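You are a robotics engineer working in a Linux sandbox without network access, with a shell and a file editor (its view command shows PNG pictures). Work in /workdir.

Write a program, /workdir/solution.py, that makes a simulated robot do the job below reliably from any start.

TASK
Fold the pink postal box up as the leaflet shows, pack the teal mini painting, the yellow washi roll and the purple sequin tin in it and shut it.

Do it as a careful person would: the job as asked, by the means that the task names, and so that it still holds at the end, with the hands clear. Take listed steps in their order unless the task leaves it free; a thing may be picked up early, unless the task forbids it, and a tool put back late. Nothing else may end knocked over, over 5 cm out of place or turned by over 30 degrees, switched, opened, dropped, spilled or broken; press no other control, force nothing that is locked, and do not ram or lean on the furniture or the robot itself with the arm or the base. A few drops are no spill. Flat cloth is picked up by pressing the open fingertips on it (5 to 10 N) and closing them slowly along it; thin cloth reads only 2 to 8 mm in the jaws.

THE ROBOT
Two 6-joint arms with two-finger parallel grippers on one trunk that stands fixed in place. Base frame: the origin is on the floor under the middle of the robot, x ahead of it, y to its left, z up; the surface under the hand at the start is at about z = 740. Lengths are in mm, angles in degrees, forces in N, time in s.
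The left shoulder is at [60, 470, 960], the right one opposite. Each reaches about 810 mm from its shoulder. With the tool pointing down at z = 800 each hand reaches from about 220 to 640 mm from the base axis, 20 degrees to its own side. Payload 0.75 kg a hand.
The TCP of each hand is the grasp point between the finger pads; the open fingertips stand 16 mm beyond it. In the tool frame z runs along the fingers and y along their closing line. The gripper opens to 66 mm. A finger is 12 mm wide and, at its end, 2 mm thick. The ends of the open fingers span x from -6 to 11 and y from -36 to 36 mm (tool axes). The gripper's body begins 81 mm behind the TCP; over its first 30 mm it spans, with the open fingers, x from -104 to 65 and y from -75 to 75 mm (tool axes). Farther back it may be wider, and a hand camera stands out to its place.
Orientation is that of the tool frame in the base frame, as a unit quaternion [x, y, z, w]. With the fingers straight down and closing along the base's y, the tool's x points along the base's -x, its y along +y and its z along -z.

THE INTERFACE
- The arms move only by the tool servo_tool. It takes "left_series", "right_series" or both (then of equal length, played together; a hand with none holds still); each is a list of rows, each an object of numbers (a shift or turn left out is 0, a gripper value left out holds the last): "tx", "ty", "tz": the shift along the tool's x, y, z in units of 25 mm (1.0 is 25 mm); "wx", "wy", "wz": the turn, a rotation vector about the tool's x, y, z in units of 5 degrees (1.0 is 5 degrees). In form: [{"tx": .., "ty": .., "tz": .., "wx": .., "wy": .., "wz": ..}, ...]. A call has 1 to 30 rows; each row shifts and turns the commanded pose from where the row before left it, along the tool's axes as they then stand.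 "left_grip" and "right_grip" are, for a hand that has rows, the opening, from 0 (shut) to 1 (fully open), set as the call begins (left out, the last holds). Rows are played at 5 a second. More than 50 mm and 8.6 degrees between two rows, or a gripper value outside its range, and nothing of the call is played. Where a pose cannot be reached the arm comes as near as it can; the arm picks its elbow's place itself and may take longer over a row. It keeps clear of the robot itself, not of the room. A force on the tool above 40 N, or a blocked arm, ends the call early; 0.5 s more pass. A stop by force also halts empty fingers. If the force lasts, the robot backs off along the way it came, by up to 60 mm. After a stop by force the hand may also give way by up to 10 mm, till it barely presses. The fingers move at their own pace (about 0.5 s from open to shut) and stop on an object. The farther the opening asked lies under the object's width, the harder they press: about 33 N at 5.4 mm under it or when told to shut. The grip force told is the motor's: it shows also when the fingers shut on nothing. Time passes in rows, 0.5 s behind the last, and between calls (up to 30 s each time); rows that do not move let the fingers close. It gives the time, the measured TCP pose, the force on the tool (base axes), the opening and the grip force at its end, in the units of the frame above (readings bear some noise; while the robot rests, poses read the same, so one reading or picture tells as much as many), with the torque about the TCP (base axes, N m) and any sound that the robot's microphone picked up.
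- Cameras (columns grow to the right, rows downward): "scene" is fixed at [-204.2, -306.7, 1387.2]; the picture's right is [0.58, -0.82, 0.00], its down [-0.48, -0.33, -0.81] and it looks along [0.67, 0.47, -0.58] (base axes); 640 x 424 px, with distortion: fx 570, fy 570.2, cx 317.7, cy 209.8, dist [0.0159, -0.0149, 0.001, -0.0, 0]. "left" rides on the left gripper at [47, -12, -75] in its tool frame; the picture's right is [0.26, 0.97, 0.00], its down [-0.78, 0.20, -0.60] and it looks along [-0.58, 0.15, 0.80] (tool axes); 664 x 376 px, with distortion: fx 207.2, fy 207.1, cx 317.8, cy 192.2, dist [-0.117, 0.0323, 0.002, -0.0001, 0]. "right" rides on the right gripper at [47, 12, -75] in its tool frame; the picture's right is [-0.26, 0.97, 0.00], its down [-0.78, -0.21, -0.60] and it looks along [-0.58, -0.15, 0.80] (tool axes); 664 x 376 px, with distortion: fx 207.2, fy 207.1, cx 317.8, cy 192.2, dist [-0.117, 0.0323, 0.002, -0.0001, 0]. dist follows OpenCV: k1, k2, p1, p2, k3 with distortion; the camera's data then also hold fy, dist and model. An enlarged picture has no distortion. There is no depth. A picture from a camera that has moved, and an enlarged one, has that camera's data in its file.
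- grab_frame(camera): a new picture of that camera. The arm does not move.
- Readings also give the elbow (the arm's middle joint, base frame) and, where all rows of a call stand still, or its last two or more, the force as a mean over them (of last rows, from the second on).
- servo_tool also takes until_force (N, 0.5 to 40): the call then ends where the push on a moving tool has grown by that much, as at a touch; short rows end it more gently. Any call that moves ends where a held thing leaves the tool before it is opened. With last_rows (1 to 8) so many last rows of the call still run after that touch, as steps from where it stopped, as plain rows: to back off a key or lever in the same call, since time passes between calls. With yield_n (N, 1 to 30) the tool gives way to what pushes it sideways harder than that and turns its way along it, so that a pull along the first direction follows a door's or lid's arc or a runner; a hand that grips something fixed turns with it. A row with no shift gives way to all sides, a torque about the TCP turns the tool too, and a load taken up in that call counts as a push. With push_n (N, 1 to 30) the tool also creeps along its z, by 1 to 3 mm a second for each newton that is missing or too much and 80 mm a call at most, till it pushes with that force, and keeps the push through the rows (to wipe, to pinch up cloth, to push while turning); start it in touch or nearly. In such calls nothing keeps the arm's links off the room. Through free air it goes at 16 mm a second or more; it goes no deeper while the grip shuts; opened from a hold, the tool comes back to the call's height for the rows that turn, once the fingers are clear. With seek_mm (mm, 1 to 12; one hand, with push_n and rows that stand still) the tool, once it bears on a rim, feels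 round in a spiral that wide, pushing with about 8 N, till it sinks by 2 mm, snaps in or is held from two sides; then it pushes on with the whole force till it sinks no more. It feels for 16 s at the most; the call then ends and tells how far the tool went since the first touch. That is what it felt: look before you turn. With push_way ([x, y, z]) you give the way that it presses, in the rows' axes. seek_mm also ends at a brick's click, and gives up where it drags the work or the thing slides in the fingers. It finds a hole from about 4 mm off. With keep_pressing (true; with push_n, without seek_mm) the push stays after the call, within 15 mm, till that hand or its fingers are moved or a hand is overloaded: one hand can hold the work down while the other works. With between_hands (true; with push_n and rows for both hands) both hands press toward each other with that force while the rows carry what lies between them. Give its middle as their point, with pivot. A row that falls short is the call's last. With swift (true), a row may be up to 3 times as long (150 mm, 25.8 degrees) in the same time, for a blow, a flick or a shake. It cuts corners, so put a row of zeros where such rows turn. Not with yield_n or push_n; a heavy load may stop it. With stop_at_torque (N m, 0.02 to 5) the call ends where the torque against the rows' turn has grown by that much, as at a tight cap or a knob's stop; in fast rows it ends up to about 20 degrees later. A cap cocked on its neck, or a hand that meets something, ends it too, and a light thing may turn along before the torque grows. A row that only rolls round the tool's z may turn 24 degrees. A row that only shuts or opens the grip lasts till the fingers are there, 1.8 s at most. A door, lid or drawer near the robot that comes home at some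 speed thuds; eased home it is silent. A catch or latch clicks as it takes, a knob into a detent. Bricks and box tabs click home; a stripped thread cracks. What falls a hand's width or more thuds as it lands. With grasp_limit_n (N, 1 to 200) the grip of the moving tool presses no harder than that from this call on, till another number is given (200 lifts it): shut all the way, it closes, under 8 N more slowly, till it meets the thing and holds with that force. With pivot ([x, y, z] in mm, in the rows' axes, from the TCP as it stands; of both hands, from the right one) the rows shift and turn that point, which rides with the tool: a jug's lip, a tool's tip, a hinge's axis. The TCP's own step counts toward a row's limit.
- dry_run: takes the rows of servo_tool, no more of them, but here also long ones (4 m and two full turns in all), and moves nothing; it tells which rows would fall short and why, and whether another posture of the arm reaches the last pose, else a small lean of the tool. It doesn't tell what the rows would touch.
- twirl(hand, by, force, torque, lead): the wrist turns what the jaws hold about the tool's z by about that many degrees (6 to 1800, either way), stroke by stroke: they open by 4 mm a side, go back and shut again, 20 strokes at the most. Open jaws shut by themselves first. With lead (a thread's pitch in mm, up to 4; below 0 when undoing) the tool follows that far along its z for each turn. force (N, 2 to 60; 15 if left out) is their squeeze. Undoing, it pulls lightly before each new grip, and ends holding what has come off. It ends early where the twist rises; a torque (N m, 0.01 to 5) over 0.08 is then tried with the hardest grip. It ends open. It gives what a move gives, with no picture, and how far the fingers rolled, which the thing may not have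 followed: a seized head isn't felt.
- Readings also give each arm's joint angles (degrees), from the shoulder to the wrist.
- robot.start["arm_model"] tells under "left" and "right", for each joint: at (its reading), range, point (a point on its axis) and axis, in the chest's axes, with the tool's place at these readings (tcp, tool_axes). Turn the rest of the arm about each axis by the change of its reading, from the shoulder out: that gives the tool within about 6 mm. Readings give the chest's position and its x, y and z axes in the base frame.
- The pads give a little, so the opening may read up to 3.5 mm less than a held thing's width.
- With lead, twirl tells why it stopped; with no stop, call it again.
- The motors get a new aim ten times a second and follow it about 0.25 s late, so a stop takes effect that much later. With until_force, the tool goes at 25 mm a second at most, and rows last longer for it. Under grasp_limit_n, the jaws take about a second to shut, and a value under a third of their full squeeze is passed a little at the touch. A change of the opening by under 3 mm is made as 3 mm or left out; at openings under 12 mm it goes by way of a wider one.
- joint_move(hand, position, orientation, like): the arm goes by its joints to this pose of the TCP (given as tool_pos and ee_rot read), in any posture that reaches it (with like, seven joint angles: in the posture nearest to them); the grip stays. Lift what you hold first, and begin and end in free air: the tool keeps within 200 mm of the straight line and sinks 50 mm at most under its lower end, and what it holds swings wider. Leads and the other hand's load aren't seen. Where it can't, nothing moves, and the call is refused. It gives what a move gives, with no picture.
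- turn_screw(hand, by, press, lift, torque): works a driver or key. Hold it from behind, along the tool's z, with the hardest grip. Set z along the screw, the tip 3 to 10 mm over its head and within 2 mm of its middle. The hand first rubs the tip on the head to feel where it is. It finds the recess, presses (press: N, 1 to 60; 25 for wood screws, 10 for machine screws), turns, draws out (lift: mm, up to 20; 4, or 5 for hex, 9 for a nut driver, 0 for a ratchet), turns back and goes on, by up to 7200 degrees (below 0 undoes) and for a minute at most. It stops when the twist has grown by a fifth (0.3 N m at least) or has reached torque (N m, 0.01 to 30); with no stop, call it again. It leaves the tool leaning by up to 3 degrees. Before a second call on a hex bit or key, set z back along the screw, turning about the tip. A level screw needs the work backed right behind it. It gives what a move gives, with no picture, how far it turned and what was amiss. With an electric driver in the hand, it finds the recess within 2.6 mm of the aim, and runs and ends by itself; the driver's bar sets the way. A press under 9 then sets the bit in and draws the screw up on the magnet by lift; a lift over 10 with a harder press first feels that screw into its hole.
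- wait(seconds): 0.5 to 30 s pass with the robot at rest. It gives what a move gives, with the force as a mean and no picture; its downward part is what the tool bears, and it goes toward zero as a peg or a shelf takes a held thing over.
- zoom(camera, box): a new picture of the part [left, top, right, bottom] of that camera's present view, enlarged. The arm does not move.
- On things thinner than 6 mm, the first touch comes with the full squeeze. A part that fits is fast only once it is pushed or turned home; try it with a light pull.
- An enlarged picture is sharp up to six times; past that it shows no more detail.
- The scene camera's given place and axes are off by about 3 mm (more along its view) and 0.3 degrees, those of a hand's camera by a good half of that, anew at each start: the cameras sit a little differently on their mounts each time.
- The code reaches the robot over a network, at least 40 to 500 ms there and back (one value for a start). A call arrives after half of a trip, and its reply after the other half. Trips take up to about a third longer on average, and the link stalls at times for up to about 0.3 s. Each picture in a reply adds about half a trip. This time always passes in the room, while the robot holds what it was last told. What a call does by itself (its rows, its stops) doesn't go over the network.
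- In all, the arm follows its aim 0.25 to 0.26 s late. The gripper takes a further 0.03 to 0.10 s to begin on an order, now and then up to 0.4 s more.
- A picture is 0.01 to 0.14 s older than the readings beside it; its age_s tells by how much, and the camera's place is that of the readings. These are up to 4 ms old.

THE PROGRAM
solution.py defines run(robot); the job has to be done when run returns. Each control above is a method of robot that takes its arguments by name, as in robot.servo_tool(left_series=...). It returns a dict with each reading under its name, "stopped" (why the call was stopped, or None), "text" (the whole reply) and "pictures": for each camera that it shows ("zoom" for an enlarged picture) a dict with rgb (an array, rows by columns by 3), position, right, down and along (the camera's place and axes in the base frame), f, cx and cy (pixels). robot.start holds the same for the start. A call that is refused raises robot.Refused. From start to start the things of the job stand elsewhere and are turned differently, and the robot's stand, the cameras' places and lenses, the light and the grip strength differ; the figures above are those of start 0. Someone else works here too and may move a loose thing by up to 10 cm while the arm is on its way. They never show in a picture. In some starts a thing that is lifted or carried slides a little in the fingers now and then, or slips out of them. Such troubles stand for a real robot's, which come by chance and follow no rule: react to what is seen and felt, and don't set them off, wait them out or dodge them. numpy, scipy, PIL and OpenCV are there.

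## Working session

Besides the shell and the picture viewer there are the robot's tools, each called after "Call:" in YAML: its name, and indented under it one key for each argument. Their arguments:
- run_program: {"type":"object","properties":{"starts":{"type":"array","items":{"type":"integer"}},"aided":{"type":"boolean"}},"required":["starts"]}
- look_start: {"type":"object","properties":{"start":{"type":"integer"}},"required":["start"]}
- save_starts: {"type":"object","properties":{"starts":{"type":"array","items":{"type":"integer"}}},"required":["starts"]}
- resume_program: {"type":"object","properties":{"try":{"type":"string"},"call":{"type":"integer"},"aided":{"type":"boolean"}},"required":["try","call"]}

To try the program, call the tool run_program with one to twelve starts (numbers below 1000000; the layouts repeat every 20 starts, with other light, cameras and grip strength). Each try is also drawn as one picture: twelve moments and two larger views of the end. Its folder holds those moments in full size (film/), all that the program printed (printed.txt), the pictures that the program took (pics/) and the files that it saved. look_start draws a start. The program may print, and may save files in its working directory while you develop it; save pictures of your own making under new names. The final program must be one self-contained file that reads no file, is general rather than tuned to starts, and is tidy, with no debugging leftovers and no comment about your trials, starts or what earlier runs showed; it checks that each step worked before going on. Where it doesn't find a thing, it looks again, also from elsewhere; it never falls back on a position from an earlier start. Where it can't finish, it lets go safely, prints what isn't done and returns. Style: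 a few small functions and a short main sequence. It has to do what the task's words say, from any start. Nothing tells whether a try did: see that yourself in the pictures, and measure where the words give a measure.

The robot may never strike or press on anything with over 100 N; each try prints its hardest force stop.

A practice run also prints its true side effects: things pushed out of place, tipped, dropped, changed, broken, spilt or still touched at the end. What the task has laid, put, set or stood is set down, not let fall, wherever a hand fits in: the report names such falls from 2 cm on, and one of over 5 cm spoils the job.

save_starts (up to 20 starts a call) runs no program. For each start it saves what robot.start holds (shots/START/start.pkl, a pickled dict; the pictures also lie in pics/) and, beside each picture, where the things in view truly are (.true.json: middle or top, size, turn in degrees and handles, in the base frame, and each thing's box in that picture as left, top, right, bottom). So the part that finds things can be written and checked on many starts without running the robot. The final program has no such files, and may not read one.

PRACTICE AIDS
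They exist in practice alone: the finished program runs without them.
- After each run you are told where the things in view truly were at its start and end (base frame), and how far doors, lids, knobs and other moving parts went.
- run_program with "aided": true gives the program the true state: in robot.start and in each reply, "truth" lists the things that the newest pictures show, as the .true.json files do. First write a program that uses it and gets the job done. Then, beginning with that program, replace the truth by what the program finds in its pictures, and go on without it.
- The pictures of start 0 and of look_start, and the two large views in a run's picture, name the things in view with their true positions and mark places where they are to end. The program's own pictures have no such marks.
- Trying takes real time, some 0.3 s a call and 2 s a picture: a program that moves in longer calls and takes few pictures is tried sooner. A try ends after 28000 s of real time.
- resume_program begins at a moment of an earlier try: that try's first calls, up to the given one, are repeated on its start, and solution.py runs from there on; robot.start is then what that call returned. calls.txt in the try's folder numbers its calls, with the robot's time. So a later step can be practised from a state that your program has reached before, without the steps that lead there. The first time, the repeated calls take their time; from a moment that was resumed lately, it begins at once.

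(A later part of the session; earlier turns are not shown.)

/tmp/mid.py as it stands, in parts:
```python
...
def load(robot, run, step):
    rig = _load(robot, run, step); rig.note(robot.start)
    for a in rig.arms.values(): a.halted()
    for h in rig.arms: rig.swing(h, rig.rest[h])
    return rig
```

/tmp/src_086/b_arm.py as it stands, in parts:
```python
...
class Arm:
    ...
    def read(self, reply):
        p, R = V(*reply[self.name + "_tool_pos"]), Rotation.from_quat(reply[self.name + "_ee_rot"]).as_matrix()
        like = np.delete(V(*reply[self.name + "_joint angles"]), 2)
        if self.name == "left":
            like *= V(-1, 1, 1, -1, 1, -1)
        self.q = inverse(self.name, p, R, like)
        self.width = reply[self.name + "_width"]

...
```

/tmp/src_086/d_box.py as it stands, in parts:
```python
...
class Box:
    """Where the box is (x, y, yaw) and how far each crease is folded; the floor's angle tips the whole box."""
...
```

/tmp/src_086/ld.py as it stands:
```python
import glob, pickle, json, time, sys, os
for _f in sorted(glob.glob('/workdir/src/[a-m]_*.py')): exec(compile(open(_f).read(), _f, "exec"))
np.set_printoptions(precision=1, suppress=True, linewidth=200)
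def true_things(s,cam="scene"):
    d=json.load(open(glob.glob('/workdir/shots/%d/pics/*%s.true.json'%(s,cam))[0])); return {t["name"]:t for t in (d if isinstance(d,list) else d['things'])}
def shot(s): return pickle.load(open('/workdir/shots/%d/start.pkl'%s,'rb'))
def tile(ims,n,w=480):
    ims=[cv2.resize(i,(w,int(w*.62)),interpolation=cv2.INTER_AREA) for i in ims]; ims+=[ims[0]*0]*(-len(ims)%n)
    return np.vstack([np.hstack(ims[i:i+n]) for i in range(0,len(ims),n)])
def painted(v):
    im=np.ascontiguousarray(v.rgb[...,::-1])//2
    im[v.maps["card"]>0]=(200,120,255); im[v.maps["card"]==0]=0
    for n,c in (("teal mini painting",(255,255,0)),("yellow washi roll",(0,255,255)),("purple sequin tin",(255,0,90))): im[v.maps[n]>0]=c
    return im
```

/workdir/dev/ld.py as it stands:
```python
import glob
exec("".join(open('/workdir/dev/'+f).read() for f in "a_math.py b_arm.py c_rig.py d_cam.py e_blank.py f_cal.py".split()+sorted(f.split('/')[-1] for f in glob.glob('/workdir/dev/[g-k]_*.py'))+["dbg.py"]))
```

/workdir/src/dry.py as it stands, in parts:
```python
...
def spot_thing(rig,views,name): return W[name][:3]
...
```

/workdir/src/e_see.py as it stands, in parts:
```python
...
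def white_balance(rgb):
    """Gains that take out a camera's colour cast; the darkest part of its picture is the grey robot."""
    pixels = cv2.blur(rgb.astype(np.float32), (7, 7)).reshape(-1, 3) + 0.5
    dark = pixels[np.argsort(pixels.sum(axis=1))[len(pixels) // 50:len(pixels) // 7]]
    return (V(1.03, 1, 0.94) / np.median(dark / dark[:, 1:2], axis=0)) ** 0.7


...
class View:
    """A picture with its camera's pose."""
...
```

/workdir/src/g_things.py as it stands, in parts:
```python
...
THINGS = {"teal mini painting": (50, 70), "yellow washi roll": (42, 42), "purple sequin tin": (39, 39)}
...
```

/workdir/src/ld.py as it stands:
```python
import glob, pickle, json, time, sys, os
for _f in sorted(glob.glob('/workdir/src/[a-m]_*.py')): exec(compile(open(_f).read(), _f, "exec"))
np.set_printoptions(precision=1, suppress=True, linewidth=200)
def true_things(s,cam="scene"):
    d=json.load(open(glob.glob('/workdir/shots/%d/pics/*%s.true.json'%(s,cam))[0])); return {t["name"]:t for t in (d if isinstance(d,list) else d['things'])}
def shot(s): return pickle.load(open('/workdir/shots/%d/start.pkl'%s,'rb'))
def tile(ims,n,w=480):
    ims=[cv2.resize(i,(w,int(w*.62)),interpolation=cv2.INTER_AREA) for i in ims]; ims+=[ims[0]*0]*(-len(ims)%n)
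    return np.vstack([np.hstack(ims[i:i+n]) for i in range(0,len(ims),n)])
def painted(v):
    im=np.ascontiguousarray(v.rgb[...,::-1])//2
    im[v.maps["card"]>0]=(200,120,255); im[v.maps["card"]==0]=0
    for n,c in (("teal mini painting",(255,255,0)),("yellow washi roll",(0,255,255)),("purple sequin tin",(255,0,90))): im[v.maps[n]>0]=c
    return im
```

Call:
run_program:
  starts: [2000,2001,2002,2003,2004,2005,2006,2007,2008,2009]

```text
start 2000: the program ran to its end; ended at 1163 s after 490 calls; force stops 0; side effects: none; picture: runs/104_start2000/film.png
truly, at the start (base frame, mm): pink postal box middle [420.0, 243.0, 749.0], turned 0.0 degrees; teal mini painting middle [411.0, -80.0, 756.0], turned -3.0 degrees; pink postal box inside top [420.0, 245.0, 751.0], turned 0.0 degrees; yellow washi roll middle [310.0, -14.0, 756.0], turned -49.0 degrees; purple sequin tin middle [381.0, -186.0, 752.0], turned -7.0 degrees; parcel project board middle [405.0, 250.0, 744.0], turned -90.0 degrees; pink postal box left side middle [313.0, 243.0, 749.0], turned to -0.0 degrees (shut 90.0, open 0.0); pink postal box back wall middle [420.0, 345.0, 749.0], turned to -0.0 degrees (shut 90.0, open 0.0); pink postal box front wall middle [420.0, 141.0, 749.0], turned to -0.0 degrees (shut 90.0, open 0.0); pink postal box left back ear middle [314.0, 336.0, 749.0], turned to 0.0 degrees (shut 90.0, open 0.0); pink postal box left front ear middle [314.0, 151.0, 749.0], turned to -0.0 degrees (shut 90.0, open 0.0); pink postal box right side middle [527.0, 243.0, 749.0], turned to -0.0 degrees (shut 90.0, open 0.0); pink postal box wall top middle [420.0, 103.0, 749.0], turned to 0.0 degrees (shut 90.0, open 0.0); pink postal box right back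 ear middle [526.0, 336.0, 749.0], turned to 0.0 degrees (shut 90.0, open 0.0); pink postal box right front ear middle [526.0, 151.0, 749.0], turned to -0.0 degrees (shut 90.0, open 0.0); pink postal box inner wall middle [420.0, 65.0, 749.0], turned to 0.0 degrees (shut 90.0, open 0.0)
truly, at the end (base frame, mm): pink postal box middle [406.0, 228.0, 750.0], turned -1.0 degrees; pink postal box inside top [406.0, 230.0, 751.0], turned -1.0 degrees; pink postal box back wall middle [407.0, 295.0, 785.0], turned to 88.3 degrees (shut 90.0, open 0.0); pink postal box lid middle [406.0, 235.0, 817.0], turned to 93.5 degrees (shut 90.0, open 0.0); pink postal box left lid wing middle [339.0, 234.0, 793.0], turned to 90.8 degrees (shut 90.0, open 0.0); pink postal box left side middle [334.0, 229.0, 785.0], turned to 90.2 degrees (shut 90.0, open 0.0)
truly, parts that move: pink postal box left side turns from 90 (shut) to 0 (open) degrees: -0 at the start, -0 to 148.4 on the way, 90.2 at the end; pink postal box back wall turns from 90 (shut) to 0 (open) degrees: -0 at the start, -2.3 to 90.1 on the way, 88.3 at the end; pink postal box front wall turns from 90 (shut) to 0 (open) degrees: -0 at the start, -4.5 to 90.4 on the way, 89.6 at the end; pink postal box left back ear turns from 90 (shut) to 0 (open) degrees: 0 at the start, -27.8 to 159 on the way, 90.3 at the end; pink postal box left front ear turns from 90 (shut) to 0 (open) degrees: -0 at the start, -27.8 to 155.4 on the way, 89.6 at the end; pink postal box right side turns from 90 (shut) to 0 (open) degrees: -0 at the start, -0 to 146.8 on the way, 89.8 at the end; pink postal box wall top turns from 90 (shut) to 0 (open) degrees: 0 at the start, -0.1 to 97.6 on the way, 94.8 at the end; pink postal box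 right back ear turns from 90 (shut) to 0 (open) degrees: 0 at the start, -24.3 to 159.3 on the way, 90.2 at the end
The box is folded, packed and shut.

start 2001: the program ran to its end; ended at 1129 s after 492 calls; force stops 0; side effects: none; picture: runs/104_start2001/film.png
truly, at the start (base frame, mm): pink postal box middle [405.0, 175.0, 749.0], turned 0.0 degrees; teal mini painting middle [544.0, -137.0, 756.0], turned -18.0 degrees; pink postal box inside top [405.0, 176.0, 751.0], turned 0.0 degrees; yellow washi roll middle [309.0, -152.0, 756.0], turned 83.0 degrees; purple sequin tin middle [502.0, -5.0, 756.0], turned -164.0 degrees; parcel project board middle [390.0, 181.0, 744.0], turned -90.0 degrees; pink postal box left side middle [299.0, 175.0, 749.0], turned to -0.0 degrees (shut 90.0, open 0.0); pink postal box back wall middle [406.0, 276.0, 749.0], turned to -0.0 degrees (shut 90.0, open 0.0); pink postal box left back ear middle [299.0, 268.0, 749.0], turned to 0.0 degrees (shut 90.0, open 0.0); pink postal box front wall middle [405.0, 73.0, 749.0], turned to -0.0 degrees (shut 90.0, open 0.0); pink postal box left front ear middle [298.0, 83.0, 749.0], turned to -0.0 degrees (shut 90.0, open 0.0); pink postal box right side middle [512.0, 174.0, 749.0], turned to -0.0 degrees (shut 90.0, open 0.0); pink postal box right back ear middle [512.0, 267.0, 749.0], turned to 0.0 degrees (shut 90.0, open 0.0); pink postal box wall top middle [404.0, 35.0, 749.0], turned to 0.0 degrees (shut 90.0, open 0.0); pink postal box lid middle [406.0, 373.0, 749.0], turned to -0.0 degrees (shut 90.0, open 0.0); pink postal box right front ear middle [511.0, 81.0, 749.0], turned to -0.0 degrees (shut 90.0, open 0.0)
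truly, at the end (base frame, mm): pink postal box middle [401.0, 230.0, 749.0], turned 0.0 degrees; teal mini painting middle [380.0, 208.0, 759.0], turned 93.0 degrees; pink postal box inside top [401.0, 232.0, 751.0], turned 0.0 degrees; pink postal box back wall middle [401.0, 298.0, 785.0], turned to 88.2 degrees (shut 90.0, open 0.0); pink postal box lid middle [401.0, 237.0, 819.0], turned to 91.9 degrees (shut 90.0, open 0.0); pink postal box left lid wing middle [335.0, 234.0, 795.0], turned to 91.3 degrees (shut 90.0, open 0.0); pink postal box left side middle [331.0, 230.0, 785.0], turned to 91.0 degrees (shut 90.0, open 0.0); pink postal box right lid wing middle [468.0, 234.0, 795.0], turned to 91.6 degrees (shut 90.0, open 0.0)
truly, parts that move: pink postal box left side turns from 90 (shut) to 0 (open) degrees: -0 at the start, -0 to 148.1 on the way, 91 at the end; pink postal box back wall turns from 90 (shut) to 0 (open) degrees: -0 at the start, -2.2 to 90.5 on the way, 88.2 at the end; pink postal box left back ear turns from 90 (shut) to 0 (open) degrees: 0 at the start, -27.8 to 158.3 on the way, 90.5 at the end; pink postal box front wall turns from 90 (shut) to 0 (open) degrees: -0 at the start, -1.5 to 90.4 on the way, 89.7 at the end; pink postal box left front ear turns from 90 (shut) to 0 (open) degrees: -0 at the start, -27.8 to 157.6 on the way, 89.6 at the end; pink postal box right side turns from 90 (shut) to 0 (open) degrees: -0 at the start, -0 to 147.2 on the way, 89.6 at the end; pink postal box right back ear turns from 90 (shut) to 0 (open) degrees: 0 at the start, -25.4 to 159.9 on the way, 90 at the end; pink postal box wall top turns from 90 (shut) to 0 (open) degrees: 0 at the start, -0.1 to 97.4 on the way, 82.4 at the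 end
The box is folded, packed and shut.

start 2002: the program ran to its end; ended at 1391 s after 554 calls; force stops 0; side effects: none; picture: runs/104_start2002/film.png
truly, at the start (base frame, mm): pink postal box middle [464.0, 196.0, 749.0], turned 0.0 degrees; teal mini painting middle [567.0, -118.0, 756.0], turned -128.0 degrees; pink postal box inside top [464.0, 198.0, 751.0], turned 0.0 degrees; yellow washi roll middle [578.0, 19.0, 756.0], turned -15.0 degrees; purple sequin tin middle [459.0, -77.0, 756.0], turned -126.0 degrees; pink postal box left side middle [357.0, 196.0, 749.0], turned to -0.0 degrees (shut 90.0, open 0.0); pink postal box left back ear middle [357.0, 288.0, 749.0], turned to 0.0 degrees (shut 90.0, open 0.0); parcel project board middle [449.0, 203.0, 744.0], turned -90.0 degrees; pink postal box left front ear middle [358.0, 103.0, 749.0], turned to -0.0 degrees (shut 90.0, open 0.0); pink postal box back wall middle [463.0, 298.0, 749.0], turned to -0.0 degrees (shut 90.0, open 0.0); pink postal box front wall middle [464.0, 94.0, 749.0], turned to -0.0 degrees (shut 90.0, open 0.0); pink postal box wall top middle [464.0, 56.0, 749.0], turned to 0.0 degrees (shut 90.0, open 0.0); pink postal box left lid wing middle [371.0, 397.0, 749.0], turned to 0.0 degrees (shut 90.0, open 0.0); pink postal box right side middle [570.0, 196.0, 749.0], turned to -0.0 degrees (shut 90.0, open 0.0); pink postal box inner wall middle [464.0, 18.0, 749.0], turned to 0.0 degrees (shut 90.0, open 0.0); pink postal box lid middle [463.0, 394.0, 749.0], turned to -0.0 degrees (shut 90.0, open 0.0)
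truly, at the end (base frame, mm): pink postal box inside top [403.0, 225.0, 751.0], turned 0.0 degrees; pink postal box left back ear middle [362.0, 286.0, 784.0], turned to 90.3 degrees (shut 90.0, open 0.0)
truly, parts that move: pink postal box left side turns from 90 (shut) to 0 (open) degrees: -0 at the start, -0 to 147.8 on the way, 90.8 at the end; pink postal box left back ear turns from 90 (shut) to 0 (open) degrees: 0 at the start, -27.1 to 158.4 on the way, 90.3 at the end; pink postal box left front ear turns from 90 (shut) to 0 (open) degrees: -0 at the start, -26.9 to 155.3 on the way, 89.6 at the end; pink postal box back wall turns from 90 (shut) to 0 (open) degrees: -0 at the start, -2.3 to 90.4 on the way, 88.2 at the end; pink postal box front wall turns from 90 (shut) to 0 (open) degrees: -0 at the start, -3.4 to 90.4 on the way, 89.6 at the end; pink postal box wall top turns from 90 (shut) to 0 (open) degrees: 0 at the start, -0.1 to 97 on the way, 93.9 at the end; pink postal box left lid wing turns from 90 (shut) to 0 (open) degrees: 0 at the start, -0.3 to 154.7 on the way, 90.4 at the end; pink postal box right side turns from 90 (shut) to 0 (open) degrees: -0 at the start, -0 to 146.4 on the way, 89.7 at the end
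pack teal mini painting: the teal mini painting is not in the left hand
The box is folded, packed and shut.

start 2003: the program ran to its end; ended at 1585 s after 541 calls; force stops 0; side effects: none; picture: runs/104_start2003/film.png
truly, at the start (base frame, mm): pink postal box middle [406.0, 126.0, 749.0], turned -1.0 degrees; teal mini painting middle [530.0, -172.0, 756.0], turned 134.0 degrees; pink postal box inside top [406.0, 128.0, 751.0], turned -1.0 degrees; yellow washi roll middle [316.0, -191.0, 756.0], turned 122.0 degrees; purple sequin tin middle [452.0, -272.0, 756.0], turned -128.0 degrees; pink postal box inner wall middle [404.0, -52.0, 749.0], turned to 0.0 degrees (shut 90.0, open 0.0); pink postal box left side middle [300.0, 127.0, 749.0], turned to -0.0 degrees (shut 90.0, open 0.0); pink postal box left front ear middle [299.0, 35.0, 749.0], turned to -0.0 degrees (shut 90.0, open 0.0); pink postal box wall top middle [405.0, -14.0, 749.0], turned to 0.0 degrees (shut 90.0, open 0.0); pink postal box left back ear middle [301.0, 220.0, 749.0], turned to 0.0 degrees (shut 90.0, open 0.0); parcel project board middle [391.0, 133.0, 744.0], turned -91.0 degrees; pink postal box front wall middle [405.0, 24.0, 749.0], turned to -0.0 degrees (shut 90.0, open 0.0); pink postal box back wall middle [407.0, 228.0, 749.0], turned to -0.0 degrees (shut 90.0, open 0.0); pink postal box right front ear middle [512.0, 32.0, 749.0], turned to -0.0 degrees (shut 90.0, open 0.0); pink postal box right side middle [513.0, 125.0, 749.0], turned to -0.0 degrees (shut 90.0, open 0.0); pink postal box left lid wing middle [317.0, 329.0, 749.0], turned to 0.0 degrees (shut 90.0, open 0.0)
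truly, at the end (base frame, mm): pink postal box inside top [399.0, 211.0, 751.0], turned -1.0 degrees; pink postal box left lid wing middle [332.0, 214.0, 794.0], turned to 91.3 degrees (shut 90.0, open 0.0); pink postal box left side middle [327.0, 210.0, 785.0], turned to 89.8 degrees (shut 90.0, open 0.0); pink postal box left back ear middle [358.0, 273.0, 785.0], turned to 90.0 degrees (shut 90.0, open 0.0); pink postal box lid middle [399.0, 216.0, 818.0], turned to 92.7 degrees (shut 90.0, open 0.0); pink postal box back wall middle [400.0, 277.0, 785.0], turned to 88.3 degrees (shut 90.0, open 0.0); pink postal box wall top middle [398.0, 145.0, 819.0], turned to 94.8 degrees (shut 90.0, open 0.0); pink postal box left front ear middle [356.0, 146.0, 785.0], turned to 89.6 degrees (shut 90.0, open 0.0); pink postal box lid flap middle [398.0, 154.0, 787.0], turned to 87.2 degrees (shut 90.0, open 0.0); pink postal box inner wall middle [398.0, 149.0, 784.0], turned to 84.6 degrees (shut 90.0, open 0.0); pink postal box right back ear middle [442.0, 272.0, 785.0], turned to 90.0 degrees (shut 90.0, open 0.0); pink postal box front wall middle [398.0, 142.0, 785.0], turned to 89.6 degrees (shut 90.0, open 0.0); pink postal box right lid wing middle [465.0, 212.0, 794.0], turned to 91.3 degrees (shut 90.0, open 0.0)
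truly, parts that move: pink postal box inner wall turns from 90 (shut) to 0 (open) degrees: 0 at the start, 0 to 110.4 on the way, 84.6 at the end; pink postal box left side turns from 90 (shut) to 0 (open) degrees: -0 at the start, -0 to 146.8 on the way, 89.8 at the end; pink postal box left front ear turns from 90 (shut) to 0 (open) degrees: -0 at the start, -24.1 to 157.2 on the way, 89.6 at the end; pink postal box wall top turns from 90 (shut) to 0 (open) degrees: 0 at the start, -0.1 to 97.3 on the way, 94.8 at the end; pink postal box left back ear turns from 90 (shut) to 0 (open) degrees: 0 at the start, -24.3 to 159.2 on the way, 90 at the end; pink postal box front wall turns from 90 (shut) to 0 (open) degrees: -0 at the start, -1.2 to 90.4 on the way, 89.6 at the end; pink postal box back wall turns from 90 (shut) to 0 (open) degrees: -0 at the start, -2.8 to 90.4 on the way, 88.3 at the end; pink postal box right front ear turns from 90 (shut) to 0 (open) degrees: -0 at the start, -25.4 to 157.5 on the way, 89.6 at the end
The box is folded, packed and shut.

start 2004: the program ran to its end; ended at 1323 s after 549 calls; force stops 0; side effects: none; picture: runs/104_start2004/film.png
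truly, at the start (base frame, mm): pink postal box middle [457.0, 131.0, 749.0], turned 0.0 degrees; teal mini painting middle [581.0, -217.0, 756.0], turned -52.0 degrees; pink postal box inside top [457.0, 133.0, 751.0], turned 0.0 degrees; yellow washi roll middle [563.0, -99.0, 756.0], turned -47.0 degrees; purple sequin tin middle [399.0, -202.0, 756.0], turned 160.0 degrees; pink postal box inner wall middle [457.0, -47.0, 749.0], turned to 0.0 degrees (shut 90.0, open 0.0); pink postal box left front ear middle [350.0, 39.0, 749.0], turned to -0.0 degrees (shut 90.0, open 0.0); pink postal box left side middle [350.0, 131.0, 749.0], turned to -0.0 degrees (shut 90.0, open 0.0); pink postal box wall top middle [457.0, -9.0, 749.0], turned to 0.0 degrees (shut 90.0, open 0.0); pink postal box left back ear middle [350.0, 224.0, 749.0], turned to 0.0 degrees (shut 90.0, open 0.0); pink postal box front wall middle [457.0, 29.0, 749.0], turned to -0.0 degrees (shut 90.0, open 0.0); parcel project board middle [442.0, 138.0, 744.0], turned -90.0 degrees; pink postal box back wall middle [457.0, 233.0, 749.0], turned to -0.0 degrees (shut 90.0, open 0.0); pink postal box right front ear middle [563.0, 38.0, 749.0], turned to -0.0 degrees (shut 90.0, open 0.0); pink postal box left lid wing middle [365.0, 333.0, 749.0], turned to 0.0 degrees (shut 90.0, open 0.0); pink postal box right side middle [564.0, 131.0, 749.0], turned to -0.0 degrees (shut 90.0, open 0.0)
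truly, at the end (base frame, mm): pink postal box middle [398.0, 227.0, 749.0], turned 0.0 degrees; pink postal box left back ear middle [356.0, 290.0, 784.0], turned to 90.2 degrees (shut 90.0, open 0.0); pink postal box back wall middle [398.0, 295.0, 785.0], turned to 88.3 degrees (shut 90.0, open 0.0); pink postal box lid middle [398.0, 234.0, 817.0], turned to 93.9 degrees (shut 90.0, open 0.0); pink postal box left lid wing middle [331.0, 232.0, 792.0], turned to 91.1 degrees (shut 90.0, open 0.0); pink postal box right back ear middle [440.0, 290.0, 785.0], turned to 90.1 degrees (shut 90.0, open 0.0); pink postal box left side middle [326.0, 227.0, 785.0], turned to 90.0 degrees (shut 90.0, open 0.0); pink postal box right lid wing middle [464.0, 232.0, 792.0], turned to 91.6 degrees (shut 90.0, open 0.0)
truly, parts that move: pink postal box inner wall turns from 90 (shut) to 0 (open) degrees: 0 at the start, 0 to 110.5 on the way, 97.5 at the end; pink postal box left front ear turns from 90 (shut) to 0 (open) degrees: -0 at the start, -27.8 to 157 on the way, 89.6 at the end; pink postal box left side turns from 90 (shut) to 0 (open) degrees: -0 at the start, -0 to 148.4 on the way, 90 at the end; pink postal box wall top turns from 90 (shut) to 0 (open) degrees: 0 at the start, -0.1 to 97.6 on the way, 81.9 at the end; pink postal box left back ear turns from 90 (shut) to 0 (open) degrees: 0 at the start, -27.8 to 158.2 on the way, 90.2 at the end; pink postal box front wall turns from 90 (shut) to 0 (open) degrees: -0 at the start, -1.7 to 90.4 on the way, 89.7 at the end; pink postal box back wall turns from 90 (shut) to 0 (open) degrees: -0 at the start, -5.3 to 90.5 on the way, 88.3 at the end; pink postal box right front ear turns from 90 (shut) to 0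 (open) degrees: -0 at the start, -23.9 to 158.2 on the way, 89.6 at the end
pack yellow washi roll: the yellow washi roll is not in the right hand
The box is folded, packed and shut.

start 2005: the program ran to its end; ended at 1310 s after 527 calls; force stops 0; side effects: none; picture: runs/104_start2005/film.png
truly, at the start (base frame, mm): pink postal box middle [455.0, 266.0, 749.0], turned -1.0 degrees; teal mini painting middle [389.0, -133.0, 756.0], turned -173.0 degrees; pink postal box inside top [455.0, 268.0, 751.0], turned -1.0 degrees; yellow washi roll middle [382.0, 11.0, 756.0], turned 11.0 degrees; purple sequin tin middle [355.0, -57.0, 756.0], turned 83.0 degrees; pink postal box left side middle [348.0, 267.0, 749.0], turned to -0.0 degrees (shut 90.0, open 0.0); pink postal box left back ear middle [349.0, 360.0, 749.0], turned to 0.0 degrees (shut 90.0, open 0.0); pink postal box left front ear middle [347.0, 174.0, 749.0], turned to -0.0 degrees (shut 90.0, open 0.0); parcel project board middle [440.0, 273.0, 744.0], turned -91.0 degrees; pink postal box back wall middle [456.0, 368.0, 749.0], turned to -0.0 degrees (shut 90.0, open 0.0); pink postal box front wall middle [454.0, 164.0, 749.0], turned to -0.0 degrees (shut 90.0, open 0.0); pink postal box wall top middle [453.0, 126.0, 749.0], turned to 0.0 degrees (shut 90.0, open 0.0); pink postal box left lid wing middle [365.0, 468.0, 749.0], turned to 0.0 degrees (shut 90.0, open 0.0); pink postal box right side middle [561.0, 265.0, 749.0], turned to -0.0 degrees (shut 90.0, open 0.0); pink postal box inner wall middle [453.0, 88.0, 749.0], turned to 0.0 degrees (shut 90.0, open 0.0); pink postal box lid middle [457.0, 464.0, 749.0], turned to -0.0 degrees (shut 90.0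, open 0.0)
truly, at the end (base frame, mm): pink postal box middle [397.0, 224.0, 749.0], turned -1.0 degrees; pink postal box inside top [397.0, 226.0, 751.0], turned -1.0 degrees; pink postal box left lid wing middle [330.0, 229.0, 793.0], turned to 90.7 degrees (shut 90.0, open 0.0); pink postal box left side middle [325.0, 225.0, 785.0], turned to 90.1 degrees (shut 90.0, open 0.0); pink postal box left back ear middle [356.0, 288.0, 784.0], turned to 90.2 degrees (shut 90.0, open 0.0); pink postal box lid middle [397.0, 231.0, 818.0], turned to 93.4 degrees (shut 90.0, open 0.0); pink postal box wall top middle [396.0, 160.0, 820.0], turned to 83.7 degrees (shut 90.0, open 0.0); pink postal box back wall middle [398.0, 292.0, 785.0], turned to 88.3 degrees (shut 90.0, open 0.0); pink postal box lid flap middle [396.0, 169.0, 786.0], turned to 86.6 degrees (shut 90.0, open 0.0); pink postal box inner wall middle [396.0, 164.0, 786.0], turned to 95.6 degrees (shut 90.0, open 0.0); pink postal box front wall middle [396.0, 157.0, 785.0], turned to 89.6 degrees (shut 90.0, open 0.0); pink postal box right lid wing middle [463.0, 228.0, 793.0], turned to 91.4 degrees (shut 90.0, open 0.0)
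truly, parts that move: pink postal box left side turns from 90 (shut) to 0 (open) degrees: -0 at the start, -0 to 148.3 on the way, 90.1 at the end; pink postal box left back ear turns from 90 (shut) to 0 (open) degrees: 0 at the start, -27.8 to 158.2 on the way, 90.2 at the end; pink postal box left front ear turns from 90 (shut) to 0 (open) degrees: -0 at the start, -27.8 to 157.3 on the way, 89.6 at the end; pink postal box back wall turns from 90 (shut) to 0 (open) degrees: -0 at the start, -5.8 to 90.5 on the way, 88.3 at the end; pink postal box front wall turns from 90 (shut) to 0 (open) degrees: -0 at the start, -1.9 to 90.4 on the way, 89.6 at the end; pink postal box wall top turns from 90 (shut) to 0 (open) degrees: 0 at the start, -0.1 to 98.1 on the way, 83.7 at the end; pink postal box left lid wing turns from 90 (shut) to 0 (open) degrees: 0 at the start, -0.2 to 153.9 on the way, 90.7 at the end; pink postal box right side turns from 90 (shut) to 0 (open) degrees: -0 at the start, -0 to 147.3 on the way, 89.7 at the end
pack purple sequin tin: the purple sequin tin is not in the left hand
The box is folded, packed and shut.

start 2006: the program ran to its end; ended at 1331 s after 491 calls; force stops 0; side effects: none; picture: runs/104_start2006/film.png
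truly, at the start (base frame, mm): pink postal box middle [456.0, 88.0, 749.0], turned 0.0 degrees; teal mini painting middle [528.0, -248.0, 756.0], turned -18.0 degrees; pink postal box inside top [456.0, 90.0, 751.0], turned 0.0 degrees; yellow washi roll middle [607.0, -195.0, 756.0], turned 98.0 degrees; purple sequin tin middle [344.0, -131.0, 756.0], turned -107.0 degrees; pink postal box inner wall middle [455.0, -90.0, 749.0], turned to 0.0 degrees (shut 90.0, open 0.0); pink postal box left side middle [349.0, 89.0, 749.0], turned to -0.0 degrees (shut 90.0, open 0.0); pink postal box left back ear middle [350.0, 181.0, 749.0], turned to 0.0 degrees (shut 90.0, open 0.0); pink postal box wall top middle [455.0, -52.0, 749.0], turned to 0.0 degrees (shut 90.0, open 0.0); pink postal box left front ear middle [349.0, -4.0, 749.0], turned to -0.0 degrees (shut 90.0, open 0.0); parcel project board middle [441.0, 95.0, 744.0], turned -90.0 degrees; pink postal box front wall middle [455.0, -14.0, 749.0], turned to -0.0 degrees (shut 90.0, open 0.0); pink postal box back wall middle [456.0, 190.0, 749.0], turned to -0.0 degrees (shut 90.0, open 0.0); pink postal box left lid wing middle [365.0, 290.0, 749.0], turned to 0.0 degrees (shut 90.0, open 0.0); pink postal box lid middle [457.0, 286.0, 749.0], turned to -0.0 degrees (shut 90.0, open 0.0); pink postal box right side middle [562.0, 87.0, 749.0], turned to -0.0 degrees (shut 90.0, open 0.0)
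truly, at the end (base frame, mm): pink postal box middle [408.0, 183.0, 749.0], turned -1.0 degrees; pink postal box back wall middle [409.0, 251.0, 785.0], turned to 88.3 degrees (shut 90.0, open 0.0); pink postal box lid middle [408.0, 190.0, 818.0], turned to 92.7 degrees (shut 90.0, open 0.0); pink postal box left lid wing middle [342.0, 188.0, 794.0], turned to 91.2 degrees (shut 90.0, open 0.0); pink postal box left side middle [337.0, 184.0, 785.0], turned to 90.5 degrees (shut 90.0, open 0.0)
truly, parts that move: pink postal box inner wall turns from 90 (shut) to 0 (open) degrees: 0 at the start, 0 to 110 on the way, 97 at the end; pink postal box left side turns from 90 (shut) to 0 (open) degrees: -0 at the start, -0 to 148.1 on the way, 90.5 at the end; pink postal box left back ear turns from 90 (shut) to 0 (open) degrees: 0 at the start, -27.8 to 157.2 on the way, 90.4 at the end; pink postal box wall top turns from 90 (shut) to 0 (open) degrees: 0 at the start, -0.1 to 97.6 on the way, 82.4 at the end; pink postal box left front ear turns from 90 (shut) to 0 (open) degrees: -0 at the start, -27.8 to 157 on the way, 89.6 at the end; pink postal box front wall turns from 90 (shut) to 0 (open) degrees: -0 at the start, -1.3 to 90.4 on the way, 89.7 at the end; pink postal box back wall turns from 90 (shut) to 0 (open) degrees: -0 at the start, -3 to 90.5 on the way, 88.3 at the end; pink postal box left lid wing turns from 90 (shut) to 0 (open) degrees: 0 at the start, -0.8 to 154.5 on the way, 91.2 at the end
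The box is folded, packed and shut.

start 2007: the program ran to its end; ended at 1129 s after 489 calls; force stops 0; side effects: none; picture: runs/104_start2007/film.png
truly, at the start (base frame, mm): pink postal box middle [407.0, 137.0, 749.0], turned -1.0 degrees; teal mini painting middle [304.0, -144.0, 756.0], turned 95.0 degrees; pink postal box inside top [407.0, 139.0, 751.0], turned -1.0 degrees; yellow washi roll middle [456.0, -269.0, 756.0], turned -95.0 degrees; purple sequin tin middle [442.0, -175.0, 756.0], turned 77.0 degrees; pink postal box left side middle [300.0, 139.0, 749.0], turned to -0.0 degrees (shut 90.0, open 0.0); parcel project board middle [392.0, 144.0, 744.0], turned -91.0 degrees; pink postal box left front ear middle [299.0, 46.0, 749.0], turned to -0.0 degrees (shut 90.0, open 0.0); pink postal box left back ear middle [302.0, 232.0, 749.0], turned to 0.0 degrees (shut 90.0, open 0.0); pink postal box inner wall middle [404.0, -41.0, 749.0], turned to 0.0 degrees (shut 90.0, open 0.0); pink postal box front wall middle [405.0, 35.0, 749.0], turned to -0.0 degrees (shut 90.0, open 0.0); pink postal box back wall middle [409.0, 239.0, 749.0], turned to -0.0 degrees (shut 90.0, open 0.0); pink postal box wall top middle [405.0, -3.0, 749.0], turned to 0.0 degrees (shut 90.0, open 0.0); pink postal box right side middle [514.0, 135.0, 749.0], turned to -0.0 degrees (shut 90.0, open 0.0); pink postal box right front ear middle [512.0, 43.0, 749.0], turned to -0.0 degrees (shut 90.0, open 0.0); pink postal box right back ear middle [515.0, 228.0, 749.0], turned to 0.0 degrees (shut 90.0, open 0.0)
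truly, at the end (base frame, mm): pink postal box middle [400.0, 225.0, 749.0], turned 0.0 degrees; pink postal box left back ear middle [358.0, 288.0, 784.0], turned to 90.1 degrees (shut 90.0, open 0.0); pink postal box back wall middle [400.0, 293.0, 785.0], turned to 88.2 degrees (shut 90.0, open 0.0); pink postal box lid middle [400.0, 232.0, 820.0], turned to 91.3 degrees (shut 90.0, open 0.0); pink postal box left lid wing middle [334.0, 229.0, 795.0], turned to 91.4 degrees (shut 90.0, open 0.0); pink postal box left side middle [329.0, 225.0, 785.0], turned to 90.0 degrees (shut 90.0, open 0.0); pink postal box right lid wing middle [466.0, 229.0, 795.0], turned to 91.6 degrees (shut 90.0, open 0.0)
truly, parts that move: pink postal box left side turns from 90 (shut) to 0 (open) degrees: -0 at the start, -0 to 149.3 on the way, 90 at the end; pink postal box left front ear turns from 90 (shut) to 0 (open) degrees: -0 at the start, -31.2 to 157.3 on the way, 89.6 at the end; pink postal box left back ear turns from 90 (shut) to 0 (open) degrees: 0 at the start, -31.6 to 158.5 on the way, 90.1 at the end; pink postal box inner wall turns from 90 (shut) to 0 (open) degrees: 0 at the start, 0 to 110.3 on the way, 97.5 at the end; pink postal box front wall turns from 90 (shut) to 0 (open) degrees: -0 at the start, -2.2 to 90.4 on the way, 89.7 at the end; pink postal box back wall turns from 90 (shut) to 0 (open) degrees: -0 at the start, -2.4 to 90.5 on the way, 88.2 at the end; pink postal box wall top turns from 90 (shut) to 0 (open) degrees: 0 at the start, -0.1 to 96.9 on the way, 81.8 at the end; pink postal box right side turns from 90 (shut) to 0 (open) degrees: -0 at the start, -0 to 146.8 on the way, 89.5 at the end
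The box is folded, packed and shut.

start 2008: the program ran to its end; ended at 1246 s after 500 calls; force stops 0; side effects: none; picture: runs/104_start2008/film.png
truly, at the start (base frame, mm): pink postal box middle [405.0, 255.0, 749.0], turned 0.0 degrees; teal mini painting middle [356.0, -155.0, 756.0], turned -39.0 degrees; pink postal box inside top [405.0, 256.0, 751.0], turned 0.0 degrees; yellow washi roll middle [383.0, -64.0, 756.0], turned -38.0 degrees; purple sequin tin middle [522.0, -116.0, 756.0], turned -164.0 degrees; pink postal box left front ear middle [300.0, 161.0, 749.0], turned to -0.0 degrees (shut 90.0, open 0.0); pink postal box front wall middle [406.0, 153.0, 749.0], turned to -0.0 degrees (shut 90.0, open 0.0); pink postal box wall top middle [406.0, 114.0, 749.0], turned to 0.0 degrees (shut 90.0, open 0.0); pink postal box inner wall middle [407.0, 77.0, 749.0], turned to 0.0 degrees (shut 90.0, open 0.0); pink postal box left side middle [299.0, 254.0, 749.0], turned to -0.0 degrees (shut 90.0, open 0.0); parcel project board middle [390.0, 261.0, 744.0], turned -90.0 degrees; pink postal box right front ear middle [513.0, 163.0, 749.0], turned to -0.0 degrees (shut 90.0, open 0.0); pink postal box left back ear middle [298.0, 347.0, 749.0], turned to 0.0 degrees (shut 90.0, open 0.0); pink postal box right side middle [512.0, 255.0, 749.0], turned to -0.0 degrees (shut 90.0, open 0.0); pink postal box back wall middle [404.0, 356.0, 749.0], turned to -0.0 degrees (shut 90.0, open 0.0); pink postal box right back ear middle [511.0, 348.0, 749.0], turned to 0.0 degrees (shut 90.0, open 0.0)
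truly, at the end (base frame, mm): pink postal box middle [399.0, 218.0, 749.0], turned 0.0 degrees; teal mini painting middle [378.0, 198.0, 759.0], turned -89.0 degrees; pink postal box back wall middle [399.0, 286.0, 785.0], turned to 88.2 degrees (shut 90.0, open 0.0); pink postal box lid middle [399.0, 225.0, 819.0], turned to 92.3 degrees (shut 90.0, open 0.0); pink postal box left lid wing middle [333.0, 222.0, 794.0], turned to 91.5 degrees (shut 90.0, open 0.0); pink postal box left side middle [328.0, 218.0, 785.0], turned to 90.3 degrees (shut 90.0, open 0.0); parcel project board middle [390.0, 261.0, 744.0], turned -90.0 degrees; pink postal box right lid wing middle [466.0, 223.0, 794.0], turned to 91.6 degrees (shut 90.0, open 0.0)
truly, parts that move: pink postal box left front ear turns from 90 (shut) to 0 (open) degrees: -0 at the start, -27.8 to 158 on the way, 89.6 at the end; pink postal box front wall turns from 90 (shut) to 0 (open) degrees: -0 at the start, -1.7 to 90.4 on the way, 89.7 at the end; pink postal box wall top turns from 90 (shut) to 0 (open) degrees: 0 at the start, -0.1 to 97.1 on the way, 81.4 at the end; pink postal box inner wall turns from 90 (shut) to 0 (open) degrees: 0 at the start, 0 to 109.9 on the way, 97.9 at the end; pink postal box left side turns from 90 (shut) to 0 (open) degrees: -0 at the start, -0 to 148.5 on the way, 90.3 at the end; pink postal box right front ear turns from 90 (shut) to 0 (open) degrees: -0 at the start, -25.9 to 158.5 on the way, 89.6 at the end; pink postal box left back ear turns from 90 (shut) to 0 (open) degrees: 0 at the start, -27.9 to 157.8 on the way, 90.2 at the end; pink postal box right side turns from 90 (shut) to 0 (open) degrees: -0 at the start, -0.1 to 147.5 on the way, 89.5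 at the end
The box is folded, packed and shut.

start 2009: the program ran to its end; ended at 1243 s after 498 calls; force stops 0; side effects: none; picture: runs/104_start2009/film.png
truly, at the start (base frame, mm): pink postal box middle [360.0, 220.0, 749.0], turned -1.0 degrees; teal mini painting middle [316.0, -201.0, 754.0], turned -110.0 degrees; pink postal box inside top [360.0, 222.0, 751.0], turned -1.0 degrees; yellow washi roll middle [352.0, -104.0, 756.0], turned 89.0 degrees; purple sequin tin middle [485.0, -137.0, 756.0], turned -167.0 degrees; pink postal box right back ear middle [468.0, 311.0, 749.0], turned to 0.0 degrees (shut 90.0, open 0.0); pink postal box right side middle [466.0, 218.0, 749.0], turned to -0.0 degrees (shut 90.0, open 0.0); pink postal box back wall middle [362.0, 322.0, 749.0], turned to -0.0 degrees (shut 90.0, open 0.0); parcel project board middle [345.0, 227.0, 744.0], turned -91.0 degrees; pink postal box right front ear middle [464.0, 125.0, 749.0], turned to -0.0 degrees (shut 90.0, open 0.0); pink postal box right lid wing middle [456.0, 420.0, 749.0], turned to 0.0 degrees (shut 90.0, open 0.0); pink postal box lid middle [364.0, 418.0, 749.0], turned to 0.0 degrees (shut 90.0, open 0.0); pink postal box front wall middle [358.0, 118.0, 749.0], turned to -0.0 degrees (shut 90.0, open 0.0); parcel leaflet middle [689.0, 164.0, 873.0], turned -86.0 degrees; pink postal box left back ear middle [255.0, 315.0, 749.0], turned to 0.0 degrees (shut 90.0, open 0.0); pink postal box left side middle [253.0, 222.0, 749.0], turned to -0.0 degrees (shut 90.0, open 0.0)
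truly, at the end (base frame, mm): pink postal box middle [369.0, 225.0, 749.0], turned 0.0 degrees; teal mini painting middle [347.0, 204.0, 759.0], turned -89.0 degrees; pink postal box back wall middle [369.0, 293.0, 785.0], turned to 88.3 degrees (shut 90.0, open 0.0); pink postal box lid middle [369.0, 232.0, 818.0], turned to 92.7 degrees (shut 90.0, open 0.0); pink postal box left lid wing middle [302.0, 230.0, 794.0], turned to 91.3 degrees (shut 90.0, open 0.0); pink postal box left side middle [297.0, 225.0, 785.0], turned to 90.2 degrees (shut 90.0, open 0.0); folded teal t-shirt middle [521.0, -609.0, 770.0], turned -89.0 degrees; pink postal box right lid wing middle [435.0, 229.0, 794.0], turned to 91.5 degrees (shut 90.0, open 0.0); folded teal t-shirt middle [527.0, -603.0, 750.0], turned -91.0 degrees; pink postal box wall top middle [369.0, 161.0, 820.0], turned to 84.6 degrees (shut 90.0, open 0.0); pink postal box right side middle [440.0, 225.0, 785.0], turned to 89.7 degrees (shut 90.0, open 0.0); parcel project board middle [345.0, 227.0, 744.0], turned -91.0 degrees
truly, parts that move: pink postal box right back ear turns from 90 (shut) to 0 (open) degrees: 0 at the start, -24.7 to 159.7 on the way, 90.2 at the end; pink postal box right side turns from 90 (shut) to 0 (open) degrees: -0 at the start, -0 to 147 on the way, 89.7 at the end; pink postal box back wall turns from 90 (shut) to 0 (open) degrees: -0 at the start, -2.2 to 90.5 on the way, 88.3 at the end; pink postal box right front ear turns from 90 (shut) to 0 (open) degrees: -0 at the start, -24.5 to 158 on the way, 89.6 at the end; pink postal box right lid wing turns from 90 (shut) to 0 (open) degrees: 0 at the start, -0.6 to 155.1 on the way, 91.5 at the end; pink postal box lid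 turns from 90 (shut) to 0 (open) degrees: 0 at the start, -1.9 to 92.7 on the way, 92.7 at the end; pink postal box front wall turns from 90 (shut) to 0 (open) degrees: -0 at the start, -1 to 90.4 on the way, 89.6 at the end; pink postal box left back ear turns from 90 (shut) to 0 (open) degrees: 0 at the start, -28.8 to 157 on the way, 90.3 at the end
The box is folded, packed and shut.
```

```bash
cd /workdir/src && cat > ends.py <<'E'
exec(open('ld.py').read())
ims=[]
for run in sorted(glob.glob('/workdir/runs/%s_*'%sys.argv[1])):
    for f in sorted(glob.glob(run+'/pics/*_zoom.png'))[-2:]:
        im=cv2.imread(f); cv2.putText(im,run.split('start')[-1],(8,40),0,1.4,(0,0,255),3); ims.append(im)
cv2.imwrite('/tmp/ends.png',tile(ims,4,380))
E
python3 ends.py 104
```

```text
(no output)
```

View /tmp/ends.png

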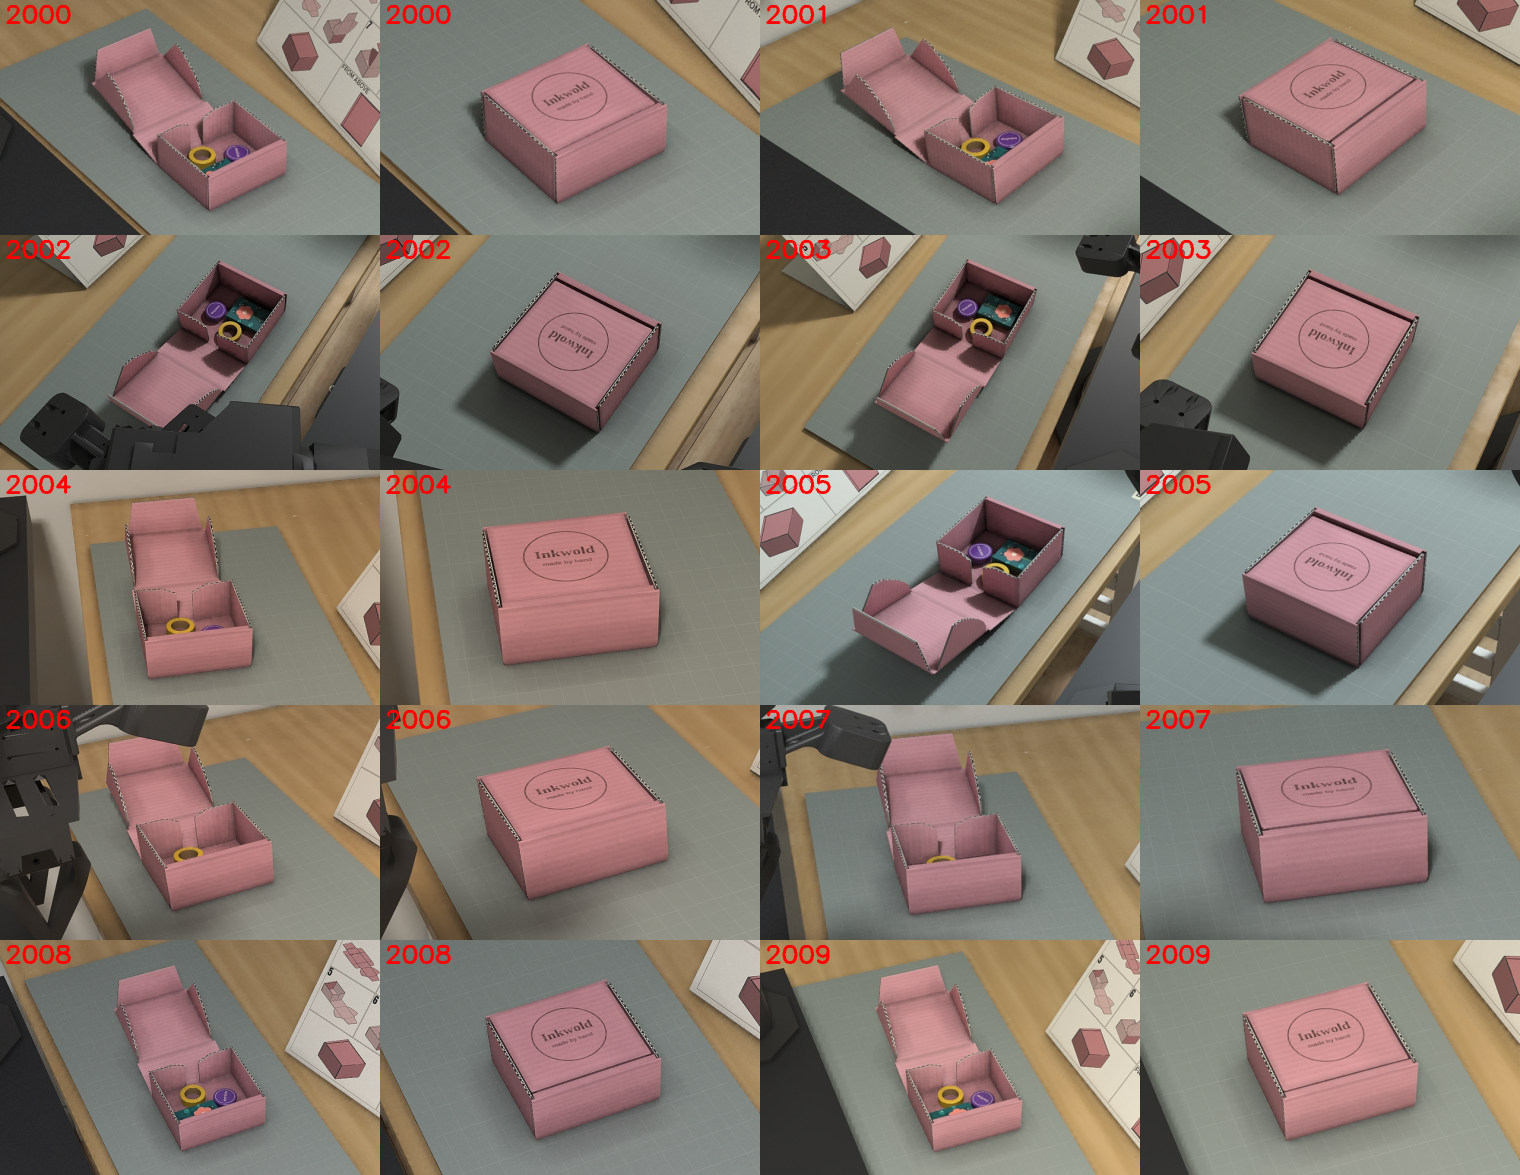

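```bash
cd /workdir/src && cat > inside.py <<'E'
exec(open('ld.py').read())
ims=[]
for s in sys.argv[2:]:
    run='/workdir/runs/%s_start%s'%(sys.argv[1],s); z=sorted(glob.glob(run+'/pics/*_zoom.png'))[-2]
    f=[f for f in sorted(glob.glob(run+'/pics/*_left.png')) if f<z][-2]
    im=cv2.imread(f); cv2.putText(im,s,(8,40),0,1.4,(0,0,255),3); ims.append(im)
cv2.imwrite('/tmp/in.png',tile(ims,min(len(ims),4),340))
E
python3 inside.py 104 2004 2006 2007
cat > track.py <<'E'
exec(open('ld.py').read())
for arg in sys.argv[2:]:
    s,k=arg.split(':'); name=[n for n in THINGS if n[0]==k][0]; run='/workdir/runs/%s_start%s'%(sys.argv[1],s); out=[]
    G={c:white_balance(cv2.imread(sorted(glob.glob(run+'/pics/*_%s.png'%c))[0])[...,::-1]) for c in('scene',)}
    class R: home=Box((420,200,0))
    for f in sorted(glob.glob(run+'/pics/*_scene.png'))[2:]:
        d=json.load(open(f[:-3]+'json')); d['rgb']=cv2.imread(f)[...,::-1]; m=spot_thing(R,[View(d,G['scene'])],name)
        out.append("%s:%s"%(f.split('/')[-1][:3],None if m is None else "%d,%d"%tuple(m[:2])))
    print(s,name,*out)
E
python3 track.py 104 2002:t 2004:y 2005:p
```

```text
2002 teal mini painting 004:553,-115 269:553,-115 447:553,-115 461:391,26 477:337,-46 491:313,-7 513:370,215 527:370,215 547:370,212 561:370,212
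2004 yellow washi roll 005:562,-106 287:562,-106 455:562,-109 470:562,-106 492:562,-106 510:571,-37 524:322,35 543:391,260 558:391,260
2005 purple sequin tin 004:358,-64 267:361,-52 453:358,-64 467:358,-64 489:358,-64 509:358,-64 523:319,-7 537:325,59
```

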